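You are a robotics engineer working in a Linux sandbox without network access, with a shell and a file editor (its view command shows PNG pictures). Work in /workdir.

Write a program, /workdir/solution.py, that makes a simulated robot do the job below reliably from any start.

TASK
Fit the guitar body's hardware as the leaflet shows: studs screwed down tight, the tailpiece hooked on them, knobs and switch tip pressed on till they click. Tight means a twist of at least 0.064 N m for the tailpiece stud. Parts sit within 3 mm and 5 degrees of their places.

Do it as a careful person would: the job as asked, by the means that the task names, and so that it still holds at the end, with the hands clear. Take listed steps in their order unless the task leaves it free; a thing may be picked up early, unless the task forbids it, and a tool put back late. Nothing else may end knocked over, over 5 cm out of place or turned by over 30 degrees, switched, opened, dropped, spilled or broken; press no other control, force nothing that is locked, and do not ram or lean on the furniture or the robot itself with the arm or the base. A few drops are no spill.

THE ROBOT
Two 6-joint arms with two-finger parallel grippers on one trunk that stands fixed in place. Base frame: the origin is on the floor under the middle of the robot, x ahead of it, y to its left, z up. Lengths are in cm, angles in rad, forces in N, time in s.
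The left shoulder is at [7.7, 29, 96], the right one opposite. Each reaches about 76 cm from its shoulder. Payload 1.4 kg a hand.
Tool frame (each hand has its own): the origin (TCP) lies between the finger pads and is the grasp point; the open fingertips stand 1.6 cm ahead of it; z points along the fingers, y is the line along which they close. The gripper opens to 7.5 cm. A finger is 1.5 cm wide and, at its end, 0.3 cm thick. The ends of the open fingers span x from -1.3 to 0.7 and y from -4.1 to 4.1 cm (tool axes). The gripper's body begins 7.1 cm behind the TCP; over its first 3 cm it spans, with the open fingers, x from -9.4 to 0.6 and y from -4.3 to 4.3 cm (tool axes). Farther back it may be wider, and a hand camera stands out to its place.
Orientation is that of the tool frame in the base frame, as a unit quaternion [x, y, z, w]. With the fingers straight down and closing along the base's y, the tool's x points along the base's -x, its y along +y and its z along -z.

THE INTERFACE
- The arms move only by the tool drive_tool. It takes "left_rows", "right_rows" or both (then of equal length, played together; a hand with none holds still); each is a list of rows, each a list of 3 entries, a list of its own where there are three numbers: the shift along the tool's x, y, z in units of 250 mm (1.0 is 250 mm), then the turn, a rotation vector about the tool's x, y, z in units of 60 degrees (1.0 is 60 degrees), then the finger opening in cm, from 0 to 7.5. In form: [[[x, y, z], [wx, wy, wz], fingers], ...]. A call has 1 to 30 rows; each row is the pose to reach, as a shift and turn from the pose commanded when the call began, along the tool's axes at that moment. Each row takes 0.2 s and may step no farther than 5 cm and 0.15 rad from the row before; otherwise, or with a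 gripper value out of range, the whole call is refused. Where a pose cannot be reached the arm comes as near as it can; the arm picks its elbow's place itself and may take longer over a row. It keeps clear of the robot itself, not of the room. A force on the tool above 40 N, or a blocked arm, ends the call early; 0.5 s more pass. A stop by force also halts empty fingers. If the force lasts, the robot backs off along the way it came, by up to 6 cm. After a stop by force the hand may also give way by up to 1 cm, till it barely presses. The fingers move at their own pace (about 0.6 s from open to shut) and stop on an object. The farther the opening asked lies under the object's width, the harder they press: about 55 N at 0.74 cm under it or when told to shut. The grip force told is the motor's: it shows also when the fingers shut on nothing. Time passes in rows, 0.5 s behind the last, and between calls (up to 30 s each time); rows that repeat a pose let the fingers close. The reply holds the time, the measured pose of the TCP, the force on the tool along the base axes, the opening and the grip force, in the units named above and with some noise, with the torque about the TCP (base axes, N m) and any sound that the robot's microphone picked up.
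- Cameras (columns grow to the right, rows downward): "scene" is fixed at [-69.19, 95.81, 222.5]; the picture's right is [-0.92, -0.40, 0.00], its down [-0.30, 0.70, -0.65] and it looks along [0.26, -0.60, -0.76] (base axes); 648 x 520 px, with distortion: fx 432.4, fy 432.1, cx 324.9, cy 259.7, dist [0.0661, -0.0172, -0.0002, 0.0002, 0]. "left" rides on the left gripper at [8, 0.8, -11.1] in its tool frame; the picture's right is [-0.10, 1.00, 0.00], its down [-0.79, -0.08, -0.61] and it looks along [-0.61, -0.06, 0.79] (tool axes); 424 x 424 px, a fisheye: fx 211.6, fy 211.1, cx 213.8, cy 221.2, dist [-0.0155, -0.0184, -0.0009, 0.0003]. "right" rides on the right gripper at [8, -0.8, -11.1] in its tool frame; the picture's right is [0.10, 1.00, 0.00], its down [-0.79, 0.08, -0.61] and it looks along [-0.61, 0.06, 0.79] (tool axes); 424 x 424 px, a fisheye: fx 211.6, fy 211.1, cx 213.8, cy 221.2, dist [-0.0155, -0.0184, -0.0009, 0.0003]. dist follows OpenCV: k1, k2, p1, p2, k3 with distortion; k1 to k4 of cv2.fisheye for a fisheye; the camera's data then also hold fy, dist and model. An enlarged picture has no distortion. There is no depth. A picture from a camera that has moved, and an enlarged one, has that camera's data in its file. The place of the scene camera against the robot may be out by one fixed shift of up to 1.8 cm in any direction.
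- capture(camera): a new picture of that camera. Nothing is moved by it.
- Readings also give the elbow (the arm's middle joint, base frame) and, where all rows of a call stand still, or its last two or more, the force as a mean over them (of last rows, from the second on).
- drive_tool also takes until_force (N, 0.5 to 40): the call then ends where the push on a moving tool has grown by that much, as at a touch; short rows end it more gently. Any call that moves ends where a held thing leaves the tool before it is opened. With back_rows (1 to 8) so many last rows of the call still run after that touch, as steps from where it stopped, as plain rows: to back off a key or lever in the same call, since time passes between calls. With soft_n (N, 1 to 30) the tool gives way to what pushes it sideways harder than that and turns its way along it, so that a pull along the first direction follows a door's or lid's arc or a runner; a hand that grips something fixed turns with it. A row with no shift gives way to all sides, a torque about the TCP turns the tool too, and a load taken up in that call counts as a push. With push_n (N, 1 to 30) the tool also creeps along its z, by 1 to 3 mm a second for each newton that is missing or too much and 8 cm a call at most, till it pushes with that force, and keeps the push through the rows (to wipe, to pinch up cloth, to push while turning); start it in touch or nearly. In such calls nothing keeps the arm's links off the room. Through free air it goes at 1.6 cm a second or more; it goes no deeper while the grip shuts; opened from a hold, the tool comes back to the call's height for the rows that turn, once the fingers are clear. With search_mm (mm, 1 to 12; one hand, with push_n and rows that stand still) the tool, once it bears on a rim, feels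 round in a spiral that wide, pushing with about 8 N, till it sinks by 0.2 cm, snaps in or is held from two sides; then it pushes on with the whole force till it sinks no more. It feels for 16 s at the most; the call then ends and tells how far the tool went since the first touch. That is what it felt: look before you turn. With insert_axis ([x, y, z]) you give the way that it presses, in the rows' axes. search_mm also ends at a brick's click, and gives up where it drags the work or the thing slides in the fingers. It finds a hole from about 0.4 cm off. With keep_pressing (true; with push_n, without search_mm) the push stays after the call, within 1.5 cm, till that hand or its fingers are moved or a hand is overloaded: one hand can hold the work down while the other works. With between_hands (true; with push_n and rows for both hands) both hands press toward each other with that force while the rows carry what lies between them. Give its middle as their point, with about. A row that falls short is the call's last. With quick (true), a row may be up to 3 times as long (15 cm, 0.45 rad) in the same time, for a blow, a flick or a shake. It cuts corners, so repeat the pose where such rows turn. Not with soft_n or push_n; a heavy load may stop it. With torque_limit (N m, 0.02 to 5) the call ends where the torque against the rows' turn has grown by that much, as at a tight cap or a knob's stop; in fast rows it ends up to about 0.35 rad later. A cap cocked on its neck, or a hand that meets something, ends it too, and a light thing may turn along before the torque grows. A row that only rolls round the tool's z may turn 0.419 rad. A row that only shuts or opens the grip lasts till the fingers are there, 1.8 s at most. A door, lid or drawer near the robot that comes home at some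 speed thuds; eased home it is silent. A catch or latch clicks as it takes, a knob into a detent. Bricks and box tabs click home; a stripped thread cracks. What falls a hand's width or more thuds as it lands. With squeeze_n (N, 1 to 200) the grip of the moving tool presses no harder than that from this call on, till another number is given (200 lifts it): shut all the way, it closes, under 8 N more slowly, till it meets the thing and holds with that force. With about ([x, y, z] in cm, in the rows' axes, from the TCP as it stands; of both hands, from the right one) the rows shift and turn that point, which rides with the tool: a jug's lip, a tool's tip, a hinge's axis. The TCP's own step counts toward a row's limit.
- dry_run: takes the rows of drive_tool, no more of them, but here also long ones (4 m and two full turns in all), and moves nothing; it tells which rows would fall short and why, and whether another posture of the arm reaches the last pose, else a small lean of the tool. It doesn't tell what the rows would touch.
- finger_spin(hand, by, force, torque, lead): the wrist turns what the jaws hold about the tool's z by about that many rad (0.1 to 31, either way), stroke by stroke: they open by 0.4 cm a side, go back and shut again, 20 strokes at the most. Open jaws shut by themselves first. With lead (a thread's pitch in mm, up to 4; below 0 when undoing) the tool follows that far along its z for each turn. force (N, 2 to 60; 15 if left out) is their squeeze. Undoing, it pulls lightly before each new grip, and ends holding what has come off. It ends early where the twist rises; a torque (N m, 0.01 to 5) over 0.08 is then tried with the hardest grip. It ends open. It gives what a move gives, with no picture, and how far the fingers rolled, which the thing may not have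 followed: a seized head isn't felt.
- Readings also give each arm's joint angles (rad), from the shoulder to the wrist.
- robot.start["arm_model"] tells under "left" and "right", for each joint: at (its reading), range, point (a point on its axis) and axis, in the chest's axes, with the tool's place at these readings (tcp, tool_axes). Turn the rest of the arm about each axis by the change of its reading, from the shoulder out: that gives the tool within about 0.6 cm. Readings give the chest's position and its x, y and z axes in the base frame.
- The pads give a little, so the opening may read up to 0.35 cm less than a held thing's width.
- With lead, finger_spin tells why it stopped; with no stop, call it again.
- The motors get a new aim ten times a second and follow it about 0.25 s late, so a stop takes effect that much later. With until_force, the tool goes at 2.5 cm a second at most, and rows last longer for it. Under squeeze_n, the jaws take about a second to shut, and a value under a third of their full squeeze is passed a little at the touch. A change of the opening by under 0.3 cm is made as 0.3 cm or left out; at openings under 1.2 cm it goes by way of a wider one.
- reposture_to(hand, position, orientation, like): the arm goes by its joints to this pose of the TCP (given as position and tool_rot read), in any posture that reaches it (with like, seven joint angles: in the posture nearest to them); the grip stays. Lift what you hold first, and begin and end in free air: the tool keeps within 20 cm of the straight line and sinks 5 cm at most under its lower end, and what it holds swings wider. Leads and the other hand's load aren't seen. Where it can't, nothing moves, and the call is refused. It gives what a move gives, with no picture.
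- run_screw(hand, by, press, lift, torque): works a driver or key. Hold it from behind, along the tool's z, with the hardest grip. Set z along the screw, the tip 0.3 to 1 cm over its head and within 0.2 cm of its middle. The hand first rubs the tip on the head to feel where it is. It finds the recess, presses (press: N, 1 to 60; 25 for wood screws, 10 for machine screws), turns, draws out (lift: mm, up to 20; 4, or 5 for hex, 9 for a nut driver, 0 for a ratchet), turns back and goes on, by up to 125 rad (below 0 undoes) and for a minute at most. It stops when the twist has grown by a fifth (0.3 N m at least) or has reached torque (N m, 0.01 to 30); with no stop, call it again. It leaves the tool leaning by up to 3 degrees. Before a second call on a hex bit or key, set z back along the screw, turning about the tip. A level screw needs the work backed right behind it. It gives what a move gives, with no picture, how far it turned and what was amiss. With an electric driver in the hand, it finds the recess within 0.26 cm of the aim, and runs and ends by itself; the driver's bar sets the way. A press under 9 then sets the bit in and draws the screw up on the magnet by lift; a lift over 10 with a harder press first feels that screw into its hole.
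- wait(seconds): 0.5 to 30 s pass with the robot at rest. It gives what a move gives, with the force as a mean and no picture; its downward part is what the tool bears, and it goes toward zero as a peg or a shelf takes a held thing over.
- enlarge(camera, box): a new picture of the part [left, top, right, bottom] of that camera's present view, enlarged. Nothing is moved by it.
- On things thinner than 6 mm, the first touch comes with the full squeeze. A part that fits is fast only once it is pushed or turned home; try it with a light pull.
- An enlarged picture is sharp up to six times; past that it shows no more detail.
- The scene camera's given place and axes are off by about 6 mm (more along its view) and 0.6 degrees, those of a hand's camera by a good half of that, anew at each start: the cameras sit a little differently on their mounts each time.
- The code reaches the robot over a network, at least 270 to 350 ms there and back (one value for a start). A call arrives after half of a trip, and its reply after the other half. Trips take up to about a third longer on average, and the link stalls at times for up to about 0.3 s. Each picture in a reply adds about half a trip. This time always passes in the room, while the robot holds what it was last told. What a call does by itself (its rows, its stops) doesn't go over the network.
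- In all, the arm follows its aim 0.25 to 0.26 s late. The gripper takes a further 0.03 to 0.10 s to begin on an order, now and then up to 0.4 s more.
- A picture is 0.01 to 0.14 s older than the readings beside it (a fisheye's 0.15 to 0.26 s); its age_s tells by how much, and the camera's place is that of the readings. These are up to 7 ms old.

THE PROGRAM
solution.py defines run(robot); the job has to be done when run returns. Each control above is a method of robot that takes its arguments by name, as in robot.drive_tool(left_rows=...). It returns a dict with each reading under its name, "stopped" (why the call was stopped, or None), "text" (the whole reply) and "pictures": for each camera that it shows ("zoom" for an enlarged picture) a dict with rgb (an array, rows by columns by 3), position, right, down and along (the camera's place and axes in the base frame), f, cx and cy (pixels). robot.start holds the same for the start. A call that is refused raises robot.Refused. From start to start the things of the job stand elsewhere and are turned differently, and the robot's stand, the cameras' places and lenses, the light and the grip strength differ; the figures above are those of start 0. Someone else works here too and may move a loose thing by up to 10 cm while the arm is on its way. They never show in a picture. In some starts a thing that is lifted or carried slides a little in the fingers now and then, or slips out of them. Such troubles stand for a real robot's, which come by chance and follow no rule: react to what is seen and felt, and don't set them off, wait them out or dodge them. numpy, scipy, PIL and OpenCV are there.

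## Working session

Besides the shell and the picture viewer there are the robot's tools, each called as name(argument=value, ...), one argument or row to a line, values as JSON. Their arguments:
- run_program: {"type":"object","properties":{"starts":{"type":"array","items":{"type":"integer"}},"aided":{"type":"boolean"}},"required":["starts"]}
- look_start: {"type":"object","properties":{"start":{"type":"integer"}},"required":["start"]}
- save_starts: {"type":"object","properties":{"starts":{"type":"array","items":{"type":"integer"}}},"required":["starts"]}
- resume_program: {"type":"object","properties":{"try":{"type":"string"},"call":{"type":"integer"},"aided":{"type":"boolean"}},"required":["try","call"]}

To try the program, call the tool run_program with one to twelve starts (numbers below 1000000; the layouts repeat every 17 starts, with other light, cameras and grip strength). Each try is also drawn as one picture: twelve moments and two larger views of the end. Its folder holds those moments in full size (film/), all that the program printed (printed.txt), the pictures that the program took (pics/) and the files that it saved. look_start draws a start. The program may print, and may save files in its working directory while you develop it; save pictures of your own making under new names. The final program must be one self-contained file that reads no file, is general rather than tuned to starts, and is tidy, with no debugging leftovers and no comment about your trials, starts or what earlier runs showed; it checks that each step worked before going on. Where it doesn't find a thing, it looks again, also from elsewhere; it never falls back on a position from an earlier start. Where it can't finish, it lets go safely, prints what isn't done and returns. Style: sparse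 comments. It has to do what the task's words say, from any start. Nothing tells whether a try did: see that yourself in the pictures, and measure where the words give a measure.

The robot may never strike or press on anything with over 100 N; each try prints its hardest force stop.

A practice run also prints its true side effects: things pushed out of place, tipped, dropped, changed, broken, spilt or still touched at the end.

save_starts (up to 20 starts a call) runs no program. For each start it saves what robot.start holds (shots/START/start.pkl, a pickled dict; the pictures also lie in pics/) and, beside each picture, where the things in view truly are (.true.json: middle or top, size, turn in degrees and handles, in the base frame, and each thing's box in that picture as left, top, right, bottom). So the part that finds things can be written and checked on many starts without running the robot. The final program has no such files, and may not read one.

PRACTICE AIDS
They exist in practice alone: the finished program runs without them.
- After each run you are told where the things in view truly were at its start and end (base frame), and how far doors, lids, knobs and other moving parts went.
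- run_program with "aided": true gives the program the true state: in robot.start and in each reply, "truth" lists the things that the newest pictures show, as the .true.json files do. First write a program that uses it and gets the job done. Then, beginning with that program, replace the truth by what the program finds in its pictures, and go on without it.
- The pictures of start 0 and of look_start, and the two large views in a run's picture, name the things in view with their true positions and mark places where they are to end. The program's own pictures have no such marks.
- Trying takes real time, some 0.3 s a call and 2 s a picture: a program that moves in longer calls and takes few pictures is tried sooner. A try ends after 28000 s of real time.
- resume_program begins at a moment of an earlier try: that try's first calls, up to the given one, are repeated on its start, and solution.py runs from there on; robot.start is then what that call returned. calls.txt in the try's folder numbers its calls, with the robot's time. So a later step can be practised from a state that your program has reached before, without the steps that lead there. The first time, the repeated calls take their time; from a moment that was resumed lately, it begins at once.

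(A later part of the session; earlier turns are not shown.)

```bash
cd /workdir && cat src/g_sight.py src/h_parts.py src/i_relief.py src/j_bench.py
```

```text
# ---------------------------------------------------------------- finding the body

class Skyline:
    def __init__(self, body):
        self.edges = body.outline


def body_in(shot, body):
    """Where the body's plan best covers the teal of a picture, and how much of it does."""
    P = grid(shot.eye[:2] - 60, shot.eye[:2] + 60, 0.6, 0)
    u = shot.project(P)
    dull = sample(shot.rgb, u).min(-1) < 215
    votes = (np.where(sample(shot.teal(), u) > 28, 1, -0.6 * dull) * shot.shows(P)).astype(np.float32)
    local, best = grid([-24, -24], [24.1, 24.1], 0.6, 0), (0, None)
    for yaw in range(-180, 180, 5):
        inside = body.covers(local @ turn(Z, yaw)).astype(np.float32)
        plan = 2 * inside - cv2.dilate(inside, np.ones((9, 9)))
        score = cv2.matchTemplate(votes, plan, cv2.TM_CCORR) / inside.sum()
        i, j = np.unravel_index(score.argmax(), score.shape)
        if score[i, j] > best[0]:
            best = score[i, j], pose(P[i + 40, j + 40], turn(Z, yaw))
    return best


# ---------------------------------------------------------------- the parts
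# A part's frame has its origin in the middle of the end that goes down, and z up as fitted.

def tailpiece_shape():
    section = [(-0.85, 0), (0.85, 0), (0.85, 0.8), (0.36, 1.35), (-0.42, 1.35), (-0.85, 0.8)]
    ears = [block([side * x0, y0, 0.2], [side * x1, y1, 0.68]) for side in (-1, 1)
            for x0, x1, y0, y1 in ((3.28, 5.06, 0.29, 0.84), (3.28, 3.64, -0.84, 0.29), (4.56, 5.06, -0.84, 0.29))]
    creases = np.vstack([stroke([-3.28, y, z], [3.28, y, z], Z, 0.4) for y, z in section[3:5]])
    return Group(Placed(Prism(section, -3.28, 3.28), frame([Y, Z, X])), *ears, marks=creases)


def bridge_shape():
    holes = [shifted(ring(0.215, 0.87, 12), [x, 0]) for x in POSTS[:, 0]]
    return Group(Prism(rounded(8.77, 1.35, 0.674), 0, 0.87, 0.2), block([-2.95, -0.2, 0.87], [2.95, 0.2, 1.15], 9),
                 marks=np.vstack(holes + [loop(rounded(6.1, 1.0, 0), 0.87, 0.3)]))


class Part:
    """A kind of part, of which the job has `count`.

    It rests at some tilts, each with a step of the headings to try; its plainest edges then lie at about
    the height `brow`. It is taken at the height `waist`, and may be set down at the tilts `lays`.
    """

    def __init__(self, name, count, shape, brow, rests, period=360, waist=0.0, squeeze=30, lays=(0,)):
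        self.name, self.count, self.shape, self.brow = name, count, shape, brow
        self.waist, self.squeeze, self.lays, self.round = waist, squeeze, lays, isinstance(shape, Lathe)
        self.middle, self.size = (shape.points.min(0) + shape.points.max(0)) / 2, np.ptp(shape.points, axis=0)
        self.rests = [turn(Z, np.arange(0, period, step)) @ turn(Y, tilt) for tilt, step in rests]
        self.spins = pose(R=turn(Z, np.arange(0, 360, 15 if self.round else period)))

    def resting(self, R, spot):
        """The pose with the middle over a spot of a level surface."""
        lowest = ((self.shape.points - self.middle) @ R[..., 2, :, None]).min(-2)
        return pose(spot - lowest * Z - R @ self.middle, R)

    def nearest(self, T, like):
        """The pose that looks the same as T and is turned most like another."""
        if self.round:
            return pose(T[:3, 3], swing(like[:3, 2], T[:3, 2]) @ like[:3, :3])
        return max(T @ self.spins, key=lambda U: U[:3, 0] @ like[:3, 0])

    def centre(self, T):
        return apply(T, self.middle)

    def floor(self, T):
        return apply(T, self.shape.points)[:, 2].min()


PICKUP = Part('pickup', 2, Prism(rounded(8.57, 3.48, 0.65, 3), 0, 2.23, 0.25), 2.23, [(0, 5)], 180, 1.85, 25)
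STUD = Part('stud', 2, Lathe([(0.29, 0), (0.385, 0.1), (0.385, 1.04), (0.648, 1.04), (0.648, 1.175), (0.38, 1.175),
                              (0.38, 1.86), (0.648, 1.86), (0.648, 2.22)],
                             [(0.29, 0), (0.648, 1.04), (0.648, 1.175), (0.648, 1.86), (0.648, 2.22)], 0.08),
            0.7, [(90, 10), (0, 360), (180, 360)], waist=1.6, lays=(90,))
TAILPIECE = Part('tailpiece', 1, tailpiece_shape(), 0.8, [(0, 4)], waist=0.5)
BRIDGE = Part('bridge', 1, bridge_shape(), 0.87, [(0, 4)], 180, waist=0.5)
KNOB = Part('knob', 3, Lathe([(1.25, 0), (1.185, 1.42), (1.055, 1.58)],
                             [(0.31, 0), (1.25, 0), (1.185, 1.42), (1.055, 1.58), (0.86, 1.585)]),
            1.4, [(0, 360), (180, 360), (92, 15), (37, 20)], waist=1.05, squeeze=35, lays=(0, 92, 180))
TIP = Part('switch tip', 1, Lathe([(0.363, 0), (0.484, 1.22), (0.444, 1.566), (0.2, 1.772)],
                                  [(0.363, 0), (0.191, 0), (0.444, 1.566), (0.2, 1.772)], 0.06),
           0.45, [(84.5, 10), (0, 360)], waist=1.22, squeeze=20, lays=(84.5,))
KNOB_BOARD = Part('knob board', 1, Prism(rounded(12.5, 12.5, 0), 0, 1.03, 0.6), 1.03, [(0, 3)], 90)
PARTS_BOARD = Part('parts board', 1, Prism(rounded(27, 13, 0), 0, 1.58, 0.8), 1.58, [(0, 2)], 180)
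BOARDS, LARGE, SMALL = (KNOB_BOARD, PARTS_BOARD), (PICKUP, TAILPIECE, BRIDGE), (STUD, KNOB, TIP)


def peaks(score, apart, count):
    """The cells of the highest summits of a map."""
    top = np.argwhere(score >= cv2.dilate(score, np.ones((2 * int(apart) + 1,) * 2)))
    return top[np.argsort(-score[tuple(top.T)])[:count]]


def edge_maps(colour, seen):
    """How plain an edge each pixel shows, for eight directions of its normal."""
    gx, gy = np.gradient(colour / 0.07, axis=(0, 1))
    a = np.arange(8) * np.pi / 8
    plain = np.array([np.minimum(norm(gx * c + gy * s, axis=2), 1) for c, s in zip(np.cos(a), np.sin(a))])
    maps = (plain - 0.6 * np.roll(plain, 4, 0)) * seen + 0.25 * (1 - seen)
    return [cv2.dilate(m.astype(np.float32), np.ones((2, 2))) for m in maps]


def likely_poses(part, shot, spot, radius, count):
    """Slides the part's outline over the picture near a spot of a surface; gives the best poses of each tilt."""
    px, z = min(np.clip(45 / part.shape.span, 3.5, 18), 1.1 * shot.scale(spot)), spot[2] + part.brow
    slide, half = int(radius * px), int(0.75 * part.shape.span * px) + 2
    maps = edge_maps(*shot.plan(grid(spot - (slide + half) / px, spot + (slide + half + 0.5) / px, 1 / px, z)))
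    best = []
    for rests in part.rests:
        found, kept = [], []
        for T in part.resting(rests, spot):
            samples = carried(T, part.shape.edges(apply(inv(T), shot.eye)))
            rays = np.array([samples[:, 0], samples[:, 0] + 0.01 * samples[:, 1]]) - shot.eye
            here, ahead = (shot.eye + rays * (z - shot.eye[2]) / rays[..., 2:] - spot)[..., :2] * px
            bins = np.round(np.arctan2(*((ahead - here) * [1, -1]).T) * 8 / np.pi).astype(int) % 8
            cells = np.unique(np.c_[np.clip(np.round(here + half + 0.5), 0, 2 * half).astype(int), bins], axis=0)
            score = sum(maps[k][i:i + 2 * slide + 1, j:j + 2 * slide + 1] for i, j, k in cells) / len(cells)
            found += [(score[i, j], pose([(i - slide) / px, (j - slide) / px, 0]) @ T)
                      for i, j in peaks(score, px, 1 + int(radius / 4))]
        for _, T in sorted(found, key=lambda f: -f[0]):
            if len(kept) < count and all(norm(gap(T, U) * [1, 1, 1, 4, 4, 4]) > 1 for U in kept):
                kept.append(T)
        best += kept
    return best


def specks(shot, spot, radius, count):
    """Places that stand out from their surroundings in every direction, with how much they do."""
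    P = grid(spot - radius - 2, spot + radius + 2, 0.12, spot[2] + 0.6)
    colour, seen = shot.plan(P)
    light = colour.mean(2)
    channels = np.dstack([light, -light, 2 * (colour[..., :2].mean(2) - colour[..., 2])])
    ends = np.round(15 + 15 * ring(1, 0, 24)[:, 0, :2]).astype(int).tolist()
    bars = [cv2.line(np.zeros((31, 31), np.uint8), ends[k], ends[k + 12], 1) for k in range(12)]
    rest = channels - np.max([cv2.morphologyEx(channels, cv2.MORPH_OPEN, bar & bar[::-1, ::-1]) for bar in bars], 0)
    score = cv2.GaussianBlur(np.clip(rest.max(2) - 0.02, 0, 0.3) * seen, (0, 0), 3.5) * (norm(P - spot, axis=2) < radius)
    return [(score[i, j], P[i, j]) for i, j in peaks(score, 10, count) if seen[i, j] > 0.5]


# ---------------------------------------------------------------- room to move

class Thing:
    """A part somewhere on the bench, or in a hand that holds it at the pose G."""

    def __init__(self, part, T, score=0):
        self.part, self.score, self.arm, self.fitted = part, score, None, False
        self.G, self.width, self.sound, self.T = None, 0, False, T
        self.failures, self.eyes, self.shunned = 0, [], []

    @property
    def T(self):
        return self.arm.tool @ self.G if self.arm else self.place

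    @T.setter
    def T(self, T):
        self.place = T
        if self.arm:
            self.G = inv(self.arm.tool) @ T

    @property
    def centre(self):
        return self.part.centre(self.T)

    @property
    def points(self):
        return apply(self.T, self.part.shape.points)

    def near(self, point, margin):
        return norm(np.maximum(abs(apply(inv(self.T), point) - self.part.middle) - self.part.size / 2, 0)) < margin


class Relief:
    """A height map of the bench. The leaflet rises behind it, and other work may lie at its ends."""

    LOW, STEP = np.array([-40, -64]), 0.1

    def __init__(self, height, free=np.zeros(3)):
        self.height, self.free, self.maps = height, free, {}

    @classmethod
    def bare(cls, body):
        P = grid(cls.LOW, -cls.LOW, cls.STEP, 0)
        height = np.where(body.covers(P), 0, np.where((abs(P[..., :2]) < [16, 20]).all(-1), MAT, TABLE))
        return cls(height.astype(np.float32))

    def plus(self, solids):
        other = Relief(self.height.copy(), self.free)
        for points in solids:
            for z in np.unique(np.ceil(points[:, 2] * 10 - 0.2) / 10):
                hull = cv2.convexHull(self.cell(points[points[:, 2] > z - 0.081])[:, ::-1].astype(np.int32))
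                x, y, w, h = cv2.boundingRect(hull)
                part = other.height[y:y + h, x:x + w]
                mask = cv2.fillConvexPoly(np.zeros((h, w), np.uint8), hull - [x, y], 1) > 0
                part[mask] = np.maximum(part[mask], z)
        return other

    def cluttered(self, free):
        """With the unknown at the bench's ends, and the leaflet as near as it can be, given a free spot."""
        clutter = np.ones(self.height.shape, np.uint8)
        clutter[:, self.cell(np.array([0, -40]))[1]:self.cell(np.array([0, 42]))[1]] = 0
        cv2.circle(clutter, self.cell(free)[::-1].tolist(), round(6 / self.STEP), 0, -1)
        return Relief(np.where(clutter, np.maximum(self.height, TABLE + 3), self.height), free)

    def cell(self, P):
        return np.clip(np.round((P[..., :2] - self.LOW) / self.STEP).astype(int), 0, np.array(self.height.shape) - 1)

    def at(self, P, within=0):
        """The greatest height within some cm of each point."""
        if within not in self.maps:
            n = 2 * round(within / self.STEP) + 1
            self.maps[within] = cv2.dilate(self.height, cv2.getStructuringElement(cv2.MORPH_ELLIPSE, (n, n)))
        i = self.cell(P)
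        return self.maps[within][i[..., 0], i[..., 1]]

    def clearance(self, P, within):
        x, y = self.free[:2]
        foot = np.where(P[..., 1] * np.sign(y) > abs(y) - 5, max(18, x + 3.5), 18)
        leaflet = np.minimum(TABLE + 1.8 * (P[..., 0] + within - foot), 23)
        return P[..., 2] - np.maximum(self.at(P, within), leaflet)

    def hides(self, P, eye):
        points = P[..., None, :] + unit(eye - P)[..., None, :] * np.geomspace(0.1, 7, 14)[:, None]
        return (self.at(points) > points[..., 2] + 0.08).any(-1)


class Among:
    """A shape at about the pose T, without the edges that its surroundings hide."""

    def __init__(self, shape, T, relief):
        self.shape, self.T, self.relief = shape, T, relief

    def edges(self, eye):
        samples = self.shape.edges(eye)
        return samples[~self.relief.hides(apply(self.T, samples[:, 0]), apply(self.T, eye))]


def pinch(value, least, enough):
    """A cost that is infinite under the least value, one at it and nothing from enough on."""
    return np.where(value < least, np.inf, np.clip((enough - value) / (enough - least), 0, 1) ** 2)


def facing(yaw, tilt, roll=0):
    """With a tilt below zero the fingers point along the heading yaw, above zero against it."""
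    return turn(Z, yaw) @ turn(X, roll) @ turn(Y, tilt) @ DOWN


def spread(T, deviations):
    """A covariance in outer axes from deviations (cm, degrees) along the axes of a pose."""
    R = np.kron(np.eye(2), T[:3, :3])
    return R @ np.diag(np.r_[deviations[:3], np.radians(deviations[3:])] ** 2) @ R.T


class Bench:
    """Both arms, what they know of the bench, and how they get about over it."""

    def __init__(self, robot):
        self.robot, self.body, self.things = robot, Body(), []
        self.ground = Relief.bare(self.body)
        self.left, self.right = self.arms = [Arm(robot, side, pose([-42, 0, -78.4])) for side in ('left', 'right')]
        self.busy = None

    def other(self, arm):
        return self.right if arm is self.left else self.left

    def relief(self, but=None):
        solids = [shape.points + np.r_[at, 0] for at, shape in self.body.fittings]
        for thing in self.things:
            if thing is not but and not thing.arm:
                solids += [apply(thing.T, solid.points) for solid in getattr(thing.part.shape, 'solids', [thing.part.shape])]
        return self.ground.plus(solids)

    def strain(self, arm, poses, opening, relief):
        """How awkward each tool pose is for an arm: infinite where the arm can't safely take it."""
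        H, points = poses.reshape(-1, 4, 4), Fingers(0).points()
        opening, sides = np.broadcast_to(opening, poses.shape[:-2]).ravel(), (Fingers(1).points() - points)[:, 1:2]
        cost, q, down = np.full(len(H), np.inf), np.zeros((len(H), 6)), H[:, 2, 2] < -0.5
        q[down] = arm.cal.postures(H[down])
        room = np.minimum(arm.chain.room(q[down]), arm.chain.room(arm.cal.postures(raised(H[down], 2.5))) + 0.02)
        cost[down] = 2 * pinch(room, 0.06, 0.3)
        back = norm(points - 1.7 * Z, axis=1)
        tips = back < 5.5
        for i in np.array_split(np.flatnonzero(cost < np.inf), 1 + len(H) // 4000):
            P, camera = placed(H[i], points) + sides * (opening[i, None] * H[i, :3, 1])[:, None], H[i] @ arm.mount
            cost[i] += 2 * pinch(arm.chain.apart(q[i], Fingers(4).points()[::3]), 3.1, 5)
            cost[i] += 2 * pinch((relief.clearance(P[:, ~tips], 0.7) / back[~tips]).min(1, initial=1), 0.03, 0.12)
            for within, price in ((0.1, np.inf), (0.2, 1.5), (0.4, 1), (0.7, 0.5)):
                cost[i] += np.where(relief.clearance(P[:, tips], within).min(1, initial=1) < 0.02, price, 0)
            C = unit(placed(inv(camera), self.body.rim[::6]))
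            seen = (C[..., 2] > 0.62) & (C[..., 1] < 0.55 * abs(C[..., 0]) - 0.1)
            cost[i] += 1.5 * pinch(seen.mean(1), 0, 0.3)
        return cost.reshape(poses.shape[:-2])

    def travel(self, arm, T, margin=1.5):
        """Moves by the joints, lifted as far as it takes to pass over everything."""
        goal, points = arm.cal.posture(T), Fingers(arm.width).points()
        if arm.held:
            points = np.vstack([points, apply(arm.held.G, arm.held.part.shape.points)])
        relief = self.relief().cluttered(max(T[:3, 3], arm.tool[:3, 3], key=lambda p: p[0]))
        n = int(max(norm(T[:3, 3] - arm.tool[:3, 3]) / 3, abs(goal - arm.q).max() / 0.1)) + 2
        path = np.linspace(arm.q, goal, n)
        poses = np.array([arm.cal.predict(q, 0)[0] for q in path])
        lift = np.clip(margin - relief.clearance(placed(poses, points), 1.2).min(1), 0, 10)
        lift = np.maximum(lift, np.maximum(np.r_[lift[1:], 0], np.r_[0, lift[:-1]]))
        lift = np.minimum(np.maximum.accumulate(lift), np.maximum.accumulate(lift[::-1])[::-1])
        up, down = np.arange(0, lift[0] - 0.3, 2.5), np.arange(0, lift[-1] - 0.3, 2.5)[::-1]
        i = np.r_[np.zeros(len(up), int), np.arange(n), np.full(len(down), n - 1)]
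        shift = np.outer(np.r_[up, lift, down], Z)
        for _ in range(4):
            way = path[i] + arm.cal.postures(pose(shift) @ poses[i]) - arm.cal.postures(poses[i])
            way = np.clip(way, arm.chain.range[:, 0] + [0.03, 0.03, 0.35, 0.03, 0.03, 0.03], arm.chain.range[:, 1] - 0.03)
            shift[:, 0] += np.maximum(3.3 - arm.chain.apart(way, points), 0)
        arm.follow(np.vstack([way[1:-1], goal]))

    def use(self, arm):
        """Clears the way for an arm and, the first time, lets it find its bearings."""
        other, self.busy = self.other(arm), arm
        q = other.chain.postures(pose([25, 50 if other is self.left else -50, 98], DOWN))
        if abs(q - other.q).max() > 0.1:
            self.travel(other, other.cal.predict(q, 0)[0], 4)
        if not arm.cal.sightings:
            self.calibrate(arm)

    def viewpoint(self, arm, point, distance, off=20, avoid=()):
        """An easy pose that has a point in clear view, off degrees from the fingers' direction."""
        R = facing(*combinations(range(-180, 180, 15), range(-48, 31, 6), (-20, 0, 20)))
        rays = R @ turn(Y, -off) @ Z
        H = pose(point - distance * rays - R @ arm.mount[:3, 3], R)
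        relief = self.relief().cluttered(point)
        cost = self.strain(arm, raised(H, -1), arm.width, relief) + 4 * (1 + rays[:, 2]) + 0.5 * abs(R[:, 2, 1])
        cost += 4 * relief.hides(point + 0.3 * Z + 0 * rays, point - distance * rays)
        cost += 0.1 * norm(arm.cal.postures(H) - arm.q, axis=1)
        for eye in avoid:
            cost += 4 * pinch(angle(-rays, eye - point), 0, 35)
        if cost.min() == np.inf:
            raise Trouble('a spot is out of sight')
        return H[cost.argmin()]

    def view(self, arm, *targets):
        """The whole view and close-ups of (point, span), with their poses put right by the body."""
        shots = [arm.picture()] + [arm.picture(point, span) for point, span in targets]
        self.sight(arm, shots)
        return shots

    def sight(self, arm, shots):
        """Corrects the arm's calibration, and the pictures' poses, by the body's edges in them."""
        tool, doubt = arm.tool, arm.cal.doubt(arm.q, arm.way)
        corners = np.vstack([lever(np.array([x, y, 0]) - tool[:3, 3])[:2] for x in (-9, 9) for y in (-12, 12)])
        reach = 2.5 * np.sqrt(np.diag(corners @ doubt @ corners.T).max())
        masked, T = copy.deepcopy(shots), np.eye(4)
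        for shot in masked:
            for thing in self.things:
                shot.block(thing.points)
        if reach > 0.9:
            T = Fit(Skyline(self.body), T, masked[:1], doubt, np.geomspace(min(reach, 4), 0.4, 5), tool[:3, 3], Shot.teal).T
        fit = Fit(self.body, T, masked, doubt, np.geomspace(np.clip(reach, 0.3, 0.7), 0.08, 4), tool[:3, 3], mean=np.eye(4))
        note('sight', arm, fit, masked)
        self.sighted = fit.support > 0.35
        if self.sighted:
            arm.cal.learn(arm.q, arm.way, inv(fit.T) @ tool, fit.info)
            for shot in shots:
                shot.T = arm.camera
        return self.sighted

    def find_body(self, arm):
        side = 1 if arm is self.left else -1
        for x, y in ((37, 9), (31, 4), (43, 18), (26, -2), (30, 20)):
            q = arm.chain.postures(pose([x, y * side, 96], facing(5 - 40 * side, -4)))
            arm.follow(np.linspace(arm.q, q, 2 + int(abs(q - arm.q).max() / 0.08))[1:])
            shot = arm.picture()
            share, T = body_in(shot, self.body)
            if share > 0.3:
                arm.cal.restart(inv(T) @ arm.cal.base)
                if not self.other(arm).cal.sightings:
                    self.other(arm).cal.restart(arm.cal.base)
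                shot.T = arm.camera
                if self.sight(arm, [shot]):
                    return
        raise Trouble('the body is not in sight')

    def find_fingers(self, arm):
        """Finds where the camera truly sits on the hand."""
        tool = arm.tool
        shots = [arm.picture(apply(tool, [0, side * 3.9, 0.3]), 4.2, fingers=False) for side in (-1, 1)]
        fit = Fit(Fingers(arm.width), tool, shots, [0.5, 0.3, 0.6] + [0.005] * 3, np.geomspace(0.7, 0.03, 8),
                  arm.camera[:3, 3], lambda shot: -100 * np.log(shot.rgb[..., 1] + 10))
        note('fingers', arm, fit, shots)
        if fit.support > 0.5:
            arm.mount = inv(fit.T) @ tool @ arm.mount
            arm.cal.sightings = [(q, way, T @ inv(tool) @ fit.T, W) for q, way, T, W in arm.cal.sightings]
            arm.cal.learn(*arm.cal.sightings[-1])
        return fit.support > 0.5

    def calibrate(self, arm):
        arm.jaws(7.5)
        self.find_body(arm)
        side, found = 1 if arm is self.left else -1, False
        for p, yaw, tilt in (([-4, 2, 9], -40, -12), ([-6, 6 * side, 5], -70, -20), ([-3, 5 * side, 6], 10, -35),
                             ([-9, 4 * side, 5], -20, 10), ([-8, 8 * side, 6], 30, -25)):
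            H = pose(p, facing(yaw * side, tilt))
            if arm.chain.room(arm.cal.postures(H)) > 0.1 and arm.chain.apart(arm.cal.postures(H), Fingers(7.5).points()) > 4:
                self.travel(arm, H, 3)
                self.view(arm)
                found = found or self.find_fingers(arm)
```

```bash
cd /workdir && cat src/k_find.py src/l_plan.py src/c_body.py
```

```text
# ---------------------------------------------------------------- finding the parts

def leans(T):
    return 12 < angle(T[:3, 2], Z) < 75


def looseness(T, shift, degrees):
    """How far a resting part may be from its pose T; heights are known best on the body."""
    lean = 5 if leans(T) else 1
    return spread(np.eye(4), [shift, shift, 0.03 if T[2, 3] > -0.5 else 0.12, lean, lean, degrees])


def looks_like(part, T, shot):
    """Tells the small parts apart by their shades, taken against what lies round them."""
    hull = cv2.convexHull(np.round(shot.project(apply(T, part.shape.points))).astype(np.int32))
    mask, n = cv2.fillConvexPoly(np.zeros(shot.seen.shape, np.uint8), hull, 1), 2 * int(0.15 * shot.scale(part.centre(T))) + 1
    inner, near, far = [m * shot.seen > 0.5 for m in (cv2.erode(mask, np.ones((n, n))), cv2.dilate(mask, np.ones((n, n))),
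                                                     cv2.dilate(mask, np.ones((4 * n, 4 * n))))]
    if min(inner.sum(), (far & ~near).sum()) < 8:
        return False
    light = np.log(shot.rgb.mean(2) + 20)
    dark, bright = np.percentile(light[inner], [12, 88]) - np.median(light[far & ~near])
    return {STUD: bright - dark > 0.4 and dark < -0.2, KNOB: dark < -0.35, TIP: dark > -0.2 and bright - dark < 0.45}[part]


class Finder(Bench):
    def __init__(self, robot):
        super().__init__(robot)
        self.eyes, self.duds, self.lost = {}, [], 0

    def floor(self):
        """The surfaces that a part can rest on."""
        return self.ground.plus([thing.points for thing in self.things if thing.part in BOARDS])

    def refit(self, part, T, shots, prior, relief, reach=0.4):
        """Fits a part to pictures, with little trust in the distance that its size suggests."""
        ray = np.r_[part.centre(T) - shots[0].eye, 0, 0, 0]
        prior = prior - 0.975 * np.outer(ray, ray) / (ray @ inv(prior) @ ray)
        return Fit(Among(part.shape, T, relief), T, shots, prior, np.geomspace(reach, 0.05, 5), part.centre(T))

    def matches(self, part, shot, point, radius, count=4, but=None):
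        """Resting poses of a part that would show near a point in a picture, the best fitting first."""
        floor, relief, guesses, found = self.floor(), self.relief(but), [], []
        railed = part in (TAILPIECE, BRIDGE)
        for z in (TABLE,) if part in BOARDS else (TABLE, TABLE + KNOB_BOARD.brow, TABLE + PARTS_BOARD.brow, 0):
            for top in (z, RAILS) if railed and z == TABLE + PARTS_BOARD.brow else (z,):
                spot = shot.on_level(shot.project(point), top + part.brow) - part.brow * Z
                if (abs(floor.at(grid(spot - radius - 0.5, spot + radius + 0.5, 0.4, 0)) - z) < 0.25).any():
                    guesses += likely_poses(part, shot, spot, radius, count)
        for T in guesses:
            centre, z = part.centre(T), part.floor(T)
            under = floor.at(centre, 0.3)
            if abs(under - z) < 0.3:
                T = pose((shot.eye - centre) * (under - z) / (shot.eye - centre)[2]) @ T
            fit = self.refit(part, T, [shot], looseness(T, 0.3, 8), relief)
            points = apply(fit.T, (part.shape.points - part.middle) * [0.8, 0.8, 1] + part.middle)
            sunk = (floor.at(points) - points[:, 2]).max() > 0.3
            if leans(T):
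                afloat = floor.at(centre, 1.5) < z + 0.3
            elif railed and abs(under - TABLE - PARTS_BOARD.brow) < 0.1:
                afloat = abs(z - RAILS) > 0.1
            else:
                afloat = z > under + 0.3
            score = fit.all_round(shot) * (1.27 if part is STUD else 1) - 0.15 * sunk - 0.1 * afloat
            if score > 0.2:
                found.append((score - 0.17 * (part in SMALL and not looks_like(part, fit.T, shot)), fit.T))
        return sorted(found, key=lambda f: -f[0]) or [(0, np.eye(4))]

    def missing(self, part):
        return part.count - sum(thing.part is part for thing in self.things)

    def known(self, point):
        return (any(thing.near(point, 0.6) for thing in self.things if thing.part not in BOARDS)
                or any(norm(point[:2] - at) < 1.3 for at, _ in self.body.fittings))

    def nearer(self, point):
        return min(self.arms, key=lambda arm: norm((apply(arm.cal.base, arm.chain.points[1]) - point)[:2]) - 12 * (arm is self.busy))

    def leads(self, shot, spot):
        """Points of a whole view that are worth a close-up, with the parts that may lie there."""
        floor, levels = self.floor(), np.arange(0, TABLE - 0.1, -0.2)[:, None]
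        for part in filter(self.missing, LARGE):
            for score, T in self.matches(part, shot, spot, 13, 3):
                if score > 0.36:
                    yield part.centre(T), (part,)
        for score, point in specks(shot, spot, 14, 14) if any(map(self.missing, SMALL)) else ():
            line = shot.eye + (point - shot.eye) * (levels + 0.6 - shot.eye[2]) / (point - shot.eye)[2]
            point = line[np.argmax(floor.at(line) > levels[:, 0] - 0.1)]
            on_bench = -21.5 < point[0] < 32 and -50 < point[1] < 38.6 + self.lost
            if score > 0.095 and on_bench and (point[2] < 0 or self.lost):
                yield point, SMALL

    def scan(self, spot):
        """Looks over the bench round a spot, from a new side if it has been seen before."""
        arm, eyes = self.nearer(spot), self.eyes.setdefault(tuple(spot), [])
        self.use(arm)
        self.travel(arm, self.viewpoint(arm, spot, 27, 8, eyes))
        shot = self.view(arm)[0]
        eyes.append(shot.eye)
        for part in BOARDS:
            old = [thing for thing in self.things if thing.part is part]
            score, T = self.matches(part, shot, spot, 13, 4, *old)[0]
            if score > max([0.55] + [thing.score for thing in old]):
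                self.things = [thing for thing in self.things if thing not in old] + [Thing(part, T, score)]
        for point, parts in self.leads(shot, spot):
            if self.known(point) or sum(norm(point - p) < 1 for p in self.duds) >= len(eyes):
                continue
            close = arm.picture(point, 2.5 + 1.1 * max(part.shape.span for part in parts))
            score, T, part = max(((*self.matches(part, close, point, 1.4)[0], part) for part in parts), key=lambda m: m[0])
            note('lead', self, close, point, part, score, T)
            if score > 0.43 and not self.known(part.centre(T)):
                self.things.append(Thing(part, part.nearest(T, np.eye(4)), score))
            else:
                self.duds.append(point)

    def survey(self):
        for side in (1, -1):
            for x, y in ((-11, 27), (5, 30), (20, 27)):
                with suppress(Trouble):
                    self.scan(np.array([x, y * side, TABLE]))

    def find(self, part, near):
        """A loose part of a kind; if none is known, it is sought all over the bench, first near a point."""
        spots = [np.array([x, y * side, z]) for side in (1, -1) for x, y, z in
                 ((-11, 27, TABLE), (5, 30, TABLE), (20, 27, TABLE), (-9, 41, TABLE), (10, 41, TABLE),
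                  (18, 11, TABLE), (-16, 12, TABLE), (0, 8, 0))]
        tries = {i: norm(spot - near) + 12 * len(self.eyes.get(tuple(spot), ())) * (not self.lost) for i, spot in enumerate(spots)}
        for _ in range(2 * len(spots)):
            loose = [thing for thing in self.things if thing.part is part and not thing.fitted]
            if loose:
                return min(loose, key=lambda t: t.centre[0] + 60 * t.failures - 100 * min(t.score, 0.55))
            i = min(tries, key=tries.get)
            tries[i] += 45
            with suppress(Trouble):
                self.scan(spots[i])
        raise Hopeless('no %s is to be seen' % part.name)

    def locate(self, thing):
        """Takes a good look at a resting thing, and forgets it if it is not there."""
        arm, part = self.nearer(thing.centre), thing.part
        self.use(arm)
        self.travel(arm, self.viewpoint(arm, thing.centre, 12 + part.shape.span * 0.6, 12, thing.eyes[-2:]))
        whole, close = self.view(arm, (thing.centre, 3 + 1.1 * part.shape.span))
        for board in self.things:
            if board.part in BOARDS and board.near(thing.centre, 5):
                fit = self.refit(board.part, board.T, [whole], looseness(board.T, 0.3, 1), self.relief(board), 0.8)
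                board.T = fit.T if fit.support > 0.55 else board.T
        fit = self.refit(part, thing.T, [close], spread(np.eye(4), [0.3, 0.3, 0.2, 6, 6, 8]), self.relief(thing), 0.6)
        score, T = max(self.matches(part, close, thing.centre, 1.3, 4, thing)[0], (fit.all_round(close) - 0.08, fit.T),
                       key=lambda m: m[0])
        note('locate', self, thing, close, score, T)
        if score < 0.36:
            self.forget(thing)
        thing.T = part.nearest(T, thing.T)

    def forget(self, thing):
        self.lost, self.duds = 8, []
        self.things.remove(thing)
        raise Trouble('the %s is gone' % thing.part.name)
# ---------------------------------------------------------------- choosing holds

def hand(point, R, depth):
    """Tool poses that have the pads on a point and the fingertips depth cm under it."""
    up = R[..., 2, 0]
    offset = R[..., 0] * np.interp(up, [-0.42, 0.42], [0.65, -0.75])[..., None] + 1.7 * R[..., 2]
    offset[..., 2] = 1.7 * R[..., 2, 2] + np.minimum(0.65 * up, -0.75 * up) + depth
    return pose(point - offset, R)


def holds(part, T, skews=range(0, 360, 15), rolls=(-20, -10, 0, 10, 20), spares=(1.8, 0.7), shifts=(0,)):
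    """Ways to take a resting part: the tool's poses in the part's frame, the openings, the risks,
    and which holds are sound enough to fit the part with."""
    lying = part.round and abs(T[2, 2]) < 0.97
    skew, tilt, roll, spare, shift = combinations(skews, range(-51, 46, 3), rolls, spares, shifts)
    off = abs((skew + 90) % 180 - 90) * (lying or not part.round)
    ends = lying & (off > 50)
    point = np.where(ends[:, None], part.centre(T), apply(T, part.waist * Z))
    yaw, depth = heading(T[:3, 2 if lying else 0]) + skew, np.minimum(0.55, point[:, 2] - part.floor(T) - 0.12)
    K = inv(T) @ hand(point + shift[:, None] * level(yaw), facing(yaw, tilt, roll), np.where(shift, 0.3, depth))
    P = placed(inv(K), part.shape.all_edges(50 * Z)[::2, 0])
    opening = 2 * np.where(abs(P[..., 0]) < 1.7, abs(P[..., 1]), 0).max(1) + spare
    risk = np.where(ends, 1.5 + (90 - off) / 10, off / 10) + (roll / 11) ** 2 + 0.7 * (spare < 1) + ((tilt + 10) / 55) ** 2
    keep = (opening < 7.5) & (lying | (off < 35))
    return K[keep], opening[keep], (risk + 3 * abs(shift))[keep], ((off == 0) & (roll == 0) & (shift == 0))[keep]


class Plan:
    """The easiest way to bring a thing to its goal, with rests on the body's top where one hold won't do."""

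    def __init__(self, bench, thing, goal):
        self.bench, self.thing, self.part, self.relief = bench, thing, thing.part, bench.relief(thing)
        self.goals = goal @ (np.eye(4)[None] if self.part is BRIDGE else self.part.spins)
        self.rests = None

    def level(self, K):
        """Spins holds about a round part's axis, so that they come from above when it lies."""
        down = np.cross(K[:, :3, 1], Z)
        down *= np.sign((down * K[:, :3, 2]).sum(1))[:, None]
        down = np.where(norm(down, axis=1)[:, None] > 0.2, down, K[:, :3, 2])
        return pose(R=turn(Z, -heading(down.T))) @ K if self.part.round else K

    def finish(self, arm, K):
        """The cost of each hold at each pose of the goal."""
        H = self.goals @ K[:, None]
        return self.bench.strain(arm, H, self.part.size[1] + 0.9, self.relief) + 4 * (1 + H[..., 2, 2])

    def set_down(self, arm, K):
        """The cost of each hold at each rest, with what follows from there."""
        if self.rests is None:
            self.weigh_rests()
        H = self.rests @ self.level(K)[:, None]
        return self.bench.strain(arm, H, self.part.size[1] + 1.8, self.relief) + self.later[arm]

    def weigh_rests(self):
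        part, bench = self.part, self.bench
        spots = grid([-14, -14], [15, 20], 3.5, 0).reshape(-1, 3)
        spots = spots[(bench.body.flat(spots) > 2.6) & (self.relief.at(spots, 2.4) < 0.05)]
        R = turn(Z, np.arange(0, 360, 20)) @ turn(Y, np.array(part.lays))[:, None, None]
        rests = part.resting(R, spots[:, None])
        P = placed(rests, part.shape.points)
        room = np.where((bench.body.flat(P) > 0.6).all(-1) & (self.relief.at(P, 0.7) < 0.05).all(-1), 0, np.inf)
        room += pinch(bench.body.flat(spots), 2, 4.5)[:, None]
        found = [holds(part, T, (0,) if part.round and abs(T[2, 2]) > 0.97 else (0, 180), (0,), (1.8,)) for T in rests[:, 0, 0]]
        K = self.level(np.concatenate([f[0] for f in found]))
        risk = np.concatenate([np.where(np.arange(len(found)) == k, f[2][:, None], np.inf) for k, f in enumerate(found)])
        there = [bench.strain(arm, rests @ K[:, None, None, None], part.size[1] + 1.8, self.relief) for arm in bench.arms]
        direct = [self.finish(arm, K).min(1) for arm in bench.arms]
        later = np.full((2,) + room.shape, np.inf)
        for _ in range(3):
            onward = np.minimum(direct, (there + later[:, None]).min((2, 3, 4)))
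            value = (there + (onward[..., None] + risk)[..., None, None]).min(1)
            if part.round:
                value = np.where(abs(rests[..., 2, 2]) > 0.97, value.min(-1, keepdims=True), value)
            later = 2.5 + room + np.minimum(value, value[::-1] + 1)
        best = np.argsort(later.min(0), axis=None)[:400]
        self.rests, self.later = rests.reshape(-1, 4, 4)[best], dict(zip(bench.arms, later.reshape(2, -1)[:, best]))

    def options(self, arm, shunned, **kinds):
        K, opening, risk, sound = holds(self.part, self.thing.T, **kinds)
        H, relief = self.thing.T @ K, self.bench.relief(self.thing).cluttered(self.thing.centre)
        cost = risk + self.bench.strain(arm, H, opening, relief) + 0.5 * (arm is not self.bench.busy)
        for U in shunned:
            cost += 3 * pinch(np.hypot(angle(H[:, :3, 0], U[:3, 0]), 10 * norm(H[:, :3, 3] - U[:3, 3], axis=1)), 0, 45)
        order = np.argsort(cost)[:(cost < np.inf).sum()]
        onward, i = np.full(len(K), np.inf), order[sound[order]]
        onward[i] = self.finish(arm, K[i]).min(1)
        if len(order) and (cost + onward).min() > cost.min() + 3.5:
            i = np.r_[order[:30], i[:400:5]]
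            onward[i] = np.minimum(onward[i], self.set_down(arm, K[i]).min(1))
        return [(cost[i] + onward[i], arm, K[i], opening[i], sound[i]) for i in order if onward[i] < np.inf]

    def pick(self, shunned):
        """The arm, the hold and the opening to take the thing with, and whether that hold is sound."""
        options = [o for arm in self.bench.arms for o in self.options(arm, shunned)]
        if all(o[0] > 9 for o in options):
            options += [o for arm in self.bench.arms
                        for o in self.options(arm, shunned, rolls=(-8, 0, 8), shifts=(-0.8, -0.55, -0.3, 0.3, 0.55, 0.8))]
        if not options:
            raise Trouble('no hold of the %s will do' % self.part.name)
        note('pick', self, *min(options, key=lambda o: o[0]))
        return min(options, key=lambda o: o[0])[1:]

    def place(self):
        """Where to put the held thing next, and whether that is its goal."""
        thing, K = self.thing, inv(self.thing.G)[None]
        direct = self.finish(thing.arm, K)[0] + (0 if thing.sound else np.inf)
        if direct.min() > 3.5:
            cost = self.set_down(thing.arm, K)[0]
            if cost.min() < direct.min():
                return self.rests[cost.argmin()] @ self.level(K)[0] @ thing.G, False
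        if direct.min() == np.inf:
            raise Trouble('there is no way to put the %s down' % self.part.name)
        return self.goals[direct.argmin()], True
# ---------------------------------------------------------------- the guitar body

TABLE, MAT, RAILS = -4.4, -4.2, -2.1
CAVITIES = np.array([[0, -9.22], [0, -0.40]])
POSTS = np.array([[-3.715, 4.216], [3.715, 4.216]])
BUSHINGS = np.array([[4.113, 8.828], [-4.113, 8.828]])
POTS = np.array([[-9.233, 2.205], [-11.236, 7.42], [-9.625, 12.83]])
SWITCH = np.array([-9.018, -12.536])
OUTLINE = np.array([
#OUTLINE#
])

POST = Lathe([(0.79, 0.45), (0.79, 0.7), (0.2, 0.7), (0.2, 1.49), (0.1, 1.64)], [(0.79, 0.7), (0.1, 1.64)], 0.25)
BUSHING = Lathe([(0.625, 0), (0.625, 0.12)], [(0.625, 0.12), (0.42, 0.12)], 0.2)
POT = Group(Prism(ring(0.72, 0, 6)[:, 0, :2] @ turn(Z, 30)[:2, :2], 0, 0.31, 0.25, foot=False),
            Lathe([(0.295, 0.31), (0.295, 1.26), (0.207, 1.43)], [(0.207, 1.43)], 0.2))
LEVER = Lathe([(0.8, 0), (0.8, 0.18), (0.5, 0.18), (0.5, 0.76), (0.18, 0.76), (0.18, 1.76), (0.1, 1.91)],
              [(0.8, 0.18), (0.5, 0.76)], 0.2)


class Body:
    def __init__(self):
        curve = CubicSpline(np.arange(len(OUTLINE)), np.c_[OUTLINE, np.zeros(len(OUTLINE))])
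        t = np.arange(0, len(OUTLINE) - 1, 0.25)
        self.rim, self.along = curve(t), unit(curve(t, 1))
        self.out = np.cross(self.along, Z)
        self.fittings = [(at, shape) for places, shape in
                         ((POSTS, POST), (BUSHINGS, BUSHING), (POTS, POT), ([SWITCH], LEVER)) for at in places]
        self.cavities = [shifted(loop(rounded(8.71, 3.6, 0.72, 2), 0, 0.5), at) * [[1], [1], [-1]] for at in CAVITIES]
        self.mat = loop(rounded(32, 40, 0), MAT, 1.2)
        self.plan = np.zeros((400, 480), np.uint8)
        cv2.fillPoly(self.plan, [np.round(self.rim[:, 1::-1] * 10 + [240, 200]).astype(np.int32)], 1)
        x, y = np.mgrid[-20:20:0.1, -24:24:0.1]
        hollow = (abs(x) < 4.4) & (y < 1.5) & (abs(y - CAVITIES[:, 1].mean()) > 2.6)
        self.inland = cv2.distanceTransform(self.plan * ~hollow, cv2.DIST_L2, 5) / 10

    def flat(self, P):
        """How far points are from the edge of the top face and from its hollows."""
        i = np.clip(np.round(P[..., :2] * 10 + [200, 240]).astype(int), 0, [399, 479])
        return self.inland[i[..., 0], i[..., 1]]

    def covers(self, P):
        i = np.clip(np.round(P[..., :2] * 10 + [200, 240]).astype(int), 0, [399, 479])
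        return self.plan[i[..., 0], i[..., 1]] > 0

    def outline(self, eye, radius=0.45):
        """The skyline of the rounded top edge, where the wall faces away from the eye."""
        view = self.rim - radius * (self.out + Z) - eye
        away = (view * self.out).sum(1)
        normal = unit(self.out * -view[:, 2:] + Z * away[:, None])
        samples = np.stack([view + eye + radius * normal, self.along, normal], 1)
        return samples[(away > 0.5) & ~self.covers(self.rim + unit(view * [1, 1, 0]) * 1.5)]

    def edges(self, eye):
        toward = eye - self.mat[:, 0]
        rise = np.linspace(0.3, -MAT + 0.6, 6)[:, None, None] / toward[:, 2:]
        mat = self.mat[~self.covers(self.mat[:, 0] + toward * rise).any(0)]
        fittings = [shifted(shape.edges(eye - np.r_[at, 0]), at) for at, shape in self.fittings]
        return np.vstack([self.outline(eye), mat] + self.cavities + fittings)
```

```bash
cd /workdir && ls runs/036_start2 | head -30; cut -c1-170 runs/036_start2/printed.txt | head -190
```

```text
calls.txt
film
film.png
log.pkl
pics
printed.txt
s0.ck
s1.ck
s2.ck
s3.ck
show0.png
show1.png
solution.py
views.pkl
      sight l 0.60 n=578 [ 2.28 -0.16 -0.41 -0.38  3.92 -1.97]
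      sight l 0.66 n=508 [-0.43  0.02  0.23 -0.21  0.28 -0.04]
      fingers l 0.79 [ 0.21 -0.13  0.1   0.08 -0.3  -0.27]
      sight l 0.75 n=324 [-0.22  0.23  0.12  0.52  0.36  0.07]
  lead stud 0.64 [-16.9  24.3  -3.8]
  lead tailpiece 0.59 [ 7.  26.2 -1.4]
  lead bridge 0.74 [ 7.  31.6 -1.5]
  lead pickup 0.42 [10.6 19.9 -3.1]
  lead stud 0.72 [23.8 35.6 -3.8]
  lead stud 0.37 [ 9.3 30.1 -2.2]
  lead switch tip 0.43 [13.5 35.2 -3.9]
      sight r 0.60 n=582 [ 2.29 -0.84  0.11  1.28  4.27  1.74]
      sight r 0.71 n=424 [-0.02  0.26  0.05  0.12  0.03  0.14]
      fingers r 0.83 [-0.24 -0.46  0.44  0.37 -0.08 -0.14]
      sight r 0.72 n=324 [-0.2   0.17 -0.06 -0.06 -0.04  0.2 ]
      sight r 0.80 n=258 [-0.15 -0.2   0.21 -0.12  0.45 -0.18]
      sight r 0.90 n=54 [ 0.32  0.15  0.13 -0.03 -0.39  0.17]
  lead knob 0.69 [-18.1 -26.2  -3.6]
  lead knob 0.73 [-18.1 -35.2  -3.6]
  lead pickup 0.65 [  5.3 -26.8  -3.3]
  lead pickup 0.72 [  8.6 -33.3  -3.3]
  lead switch tip 0.73 [ 17.  -23.8  -4. ]
  lead switch tip 0.35 [ 27.3 -15.7  -4. ]
[('parts board', np.float64(0.84)), ('stud', np.float64(0.64)), ('tailpiece', np.float64(0.59)), ('bridge', np.float64(0.74)), ('stud', np.float64(0.72)), ('switch tip', 
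checkpoint s0 call 69 t 128.0
== step 0 real 111
  locate pickup 0.86 [  5.25 -26.71  -3.24] ax h-4 t0.9 true-est [-0.05 -0.04 -0.06] y-94 t0 #72
  pick r 0.3 y-4 t-12 r0 o5.3 s
  hover 0.60 [-0.04  0.    0.05 -0.76  0.57 -0.09]
  down [-0.01  0.   -0.03 -0.03 -0.02  0.08]
  regard 0.63 w3.46 [-0.04 -0.03 -0.02 -0.03 -0.09  0.4 ] true-est [-0.01 -0.08 -0.12] y-94 t1 #83
  regard 0.60 w3.46 [ 0.01  0.03 -0.   -0.21  0.26 -0.54] true-est [ 0.1   0.02 -0.02] y-89 t0 #86
  regard 0.56 w3.46 [-0.    0.01 -0.01 -0.11 -0.02  0.03] true-est [ 0.09 -0.03 -0.07] y-90 t0 #89
   feed -0.10 [ 0.02  0.02  1.19  0.54  0.19 -0.1 ] z -0.01 [-3. -0.  1.] #100
   feed -0.34 [-0.03 -0.01  1.16  0.55  0.31  0.04] z -0.04 [-4. -1.  3.] #103
   feed -3.00 [-0.19  0.1   0.71  0.28  0.62  0.34] z -0.49 [ 2. -1. -1.] #105
   feed -6.00 [-0.14  0.05  0.14  0.29  0.61  0.23] z -1.06 [0. 0. 1.] #107
  regard 0.82 w3.46 [-0.04 -0.01 -0.02  0.16 -0.8   0.14] true-est [ 0.1  -0.06 -0.06] y-90 t0 #109
  inspect 0.71 [-0.05 -0.05  0.09  0.09 -0.6   0.04] true-est [ 0.06  0.02 -0.1 ] y-90 t0 #113 t197
checkpoint s1 call 113 t 197.4
== step 1 real 158
  locate pickup 0.80 [  8.61 -33.14  -3.27] ax h-3 t0.7 true-est [-0.11 -0.11 -0.03] y-94 t0 #116
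  pick r 0.8 y-3 t-6 r0 o5.3 s
  hover 0.48 [-0.12 -0.1   0.03  0.02  1.09 -0.05]
  down [-0.24 -0.   -0.16 -0.12 -0.28  0.54]
  regard 0.70 w3.48 [-0.03 -0.01 -0.03 -0.11 -0.96  0.85] true-est [-0.04 -0.02 -0.01] y-94 t1 #129
  regard 0.61 w3.48 [ 0.   -0.   -0.    0.14  0.01 -0.07] true-est [ 0.   -0.03 -0.  ] y-150 t1 #132
  locate pickup 0.66 [-6.94 -3.66  1.22] ax h-60 t1.5 true-est [ 0.04 -0.09 -0.02] y-150 t0 #141
  pick r 0.1 y-60 t-3 r0 o5.4 s
  hover 0.74 [-0.04  0.01  0.   -1.5   0.3   0.17]
  down [ 0.06 -0.01  0.01  0.02 -0.02  0.18]
  regard 0.68 w3.46 [ 0.14  0.01  0.04 -0.87  0.16  0.31] true-est [ 0.05 -0.18 -0.05] y-150 t0 #155
  regard 0.72 w3.46 [-0.01  0.01 -0.02 -0.11 -0.43 -0.31] true-est [ 0.07 -0.   -0.04] y-90 t0 #158
  regard 0.75 w3.46 [ 0.01 -0.   -0.01  0.06  0.1  -0.03] true-est [ 0.02 -0.06 -0.1 ] y-90 t1 #164
   feed -0.10 [ 0.02  0.05  1.24 -0.21  0.18  0.1 ] z 0.04 [-6. -5.  0.] #172
   feed -0.34 [ 0.01  0.04  1.19 -0.24  0.23  0.1 ] z -0.01 [-3. -1.  0.] #175
   feed -3.00 [-0.03 -0.03  0.6  -0.43  0.1   0.15] z -0.60 [1. 1. 0.] #177
   feed -6.00 [-0.09  0.02  0.17 -0.29 -0.11  0.26] z -1.03 [ 1.  1. -1.] #179
  regard 0.78 w3.46 [ 0.    0.01 -0.01 -0.18 -0.03  0.06] true-est [ 0.1   0.01 -0.06] y-90 t0 #181
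  inspect 0.87 [-0.03 -0.07  0.19 -0.06 -0.04 -0.07] true-est [ 0.13  0.02 -0.21] y-90 t0 #185 t308
checkpoint s2 call 185 t 308.7
== step 2 real 251
  locate stud 0.78 [-16.72  24.24  -3.77] ax h-81 t89.8 true-est [ 0.02 -0.09 -0.03] y99 t90 #189
  pick l 6.6 y8 t14 r0 o4.0 
  hover 0.54 [-0.01 -0.01 -0.01  0.24  0.    0.05]
  down [ 0.03 -0.02  0.01 -0.13 -0.13 -0.21]
  regard 0.61 w2.11 [ 0.01  0.    0.    0.45 -0.11 -0.94] true-est [ 0.06 -0.09  0.04] y165 t90 #198
  regard 0.59 w2.11 [-0.01  0.01 -0.02 -0.87  0.    0.05] true-est [ 0.03 -0.06 -0.01] y52 t91 #201
  locate stud 0.42 [0.14 6.97 0.62] ax h141 t95.1 true-est [-0.04 -0.02  0.08] y49 t90 #210
  pick l 2.0 y-38 t-51 r0 o3.1 s
  hover 0.70 [ 0.27 -0.21  0.03  1.34  1.48 -2.86]
  down [-0.02  0.02  0.06 -0.08 -0.13 -0.07]
  regard 0.68 w1.20 [ 0.04  0.02  0.06 -0.95  3.4  -0.85] true-est [-0.25  0.16  0.04] y50 t90 #225
  regard 0.67 w1.20 [-0.01 -0.06 -0.01  1.33 -0.39  1.16] true-est [ 0.02 -0.07  0.35] y111 t1 #229
  regard 0.72 w1.18 [-0.02 -0.03 -0.01  0.63 -0.45  0.54] true-est [ 0.01 -0.06  0.43] y111 t1 #234
   feed 0.02 [ 0.02 -0.01  0.13  0.58  0.12 -0.  ] z -0.05 [-2. -1.  1.] #245
   feed -0.08 [ 0.02 -0.01  0.13  0.58  0.12 -0.  ] z -0.05 [-2. -1.  1.] #245
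   feed -0.18 [ 0.07 -0.04  0.02  0.51 -0.42 -0.  ] z -0.16 [ 1. -0.  2.] #248
  regard 0.66 w1.18 [ 0.05  0.07  0.04 -1.32  1.55 -1.13] true-est [-0.01 -0.04  0.43] y111 t1 #250
  inspect 0.57 [-0.01  0.06 -0.18  2.03 -0.44 -0.02] true-est [ 0.01 -0.1   0.15] y111 t0 #254 t432
checkpoint s3 call 254 t 432.2
== step 3 real 368
  inspect 0.73 [ 0.03  0.04  0.78  1.43 -1.05  0.01] true-est [-0.02 -0.09 -0.07] y111 t0 #258 t439
25/0.11 26/0.10 24/0.11 26/0.08 24/0.10 24/0.08 24/0.06 20/0.08 24/0.11 22/0.10 24/0.09 43/0.33    #311 stopped in row 10 (left hand): the held thing left the tool; the c
Traceback (most recent call last):
  File "solution.py", line 1830, in run
    try: f(robot)
         ~^^^^^^^
  File "solution.py", line 1897, in run
    b=boot(robot); b.survey(); print([(t.part.name,round(t.score,2)) for t in b.things]); checkpoint(b,'s0'); play(b,0,4)
                                                                                                              ~~~~^^^^^^^
  File "solution.py", line 1893, in play
    print('== step',k,'real %d'%(time.time()-T0)); s(); checkpoint(b,'s%d'%(k+1))
                                                   ~^^
  File "solution.py", line 1883, in <lambda>
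    S.append(lambda c=c: b.screw(b.last,pose(np.r_[c,-.92])))
                         ~~~~~~~^^^^^^^^^^^^^^^^^^^^^^^^^^^^
  File "solution.py", line 1742, in screw
    stroke(raised(H, np.linspace(height, lower, len(H)) - 0.08), free=False)
    ~~~~~~^^^^^^^^^^^^^^^^^^^^^^^^^^^^^^^^^^^^^^^^^^^^^^^^^^^^^^^^^^^^^^^^^^
  File "solution.py", line 1735, in stroke
    return arm.follow(path[2:], quick=True, **options)
           ~~~~~~~~~~^^^^^^^^^^^^^^^^^^^^^^^^^^^^^^^^^
  File "solution.py", line 729, in follow
    raise Trouble('the %s arm was held up (%s)' % (self.side, reply['stopped']))
<run_path>.Trouble: the left arm was held up (stopped in row 10 (left hand): the held thing left the tool; the commanded pose is now the measured one)
```

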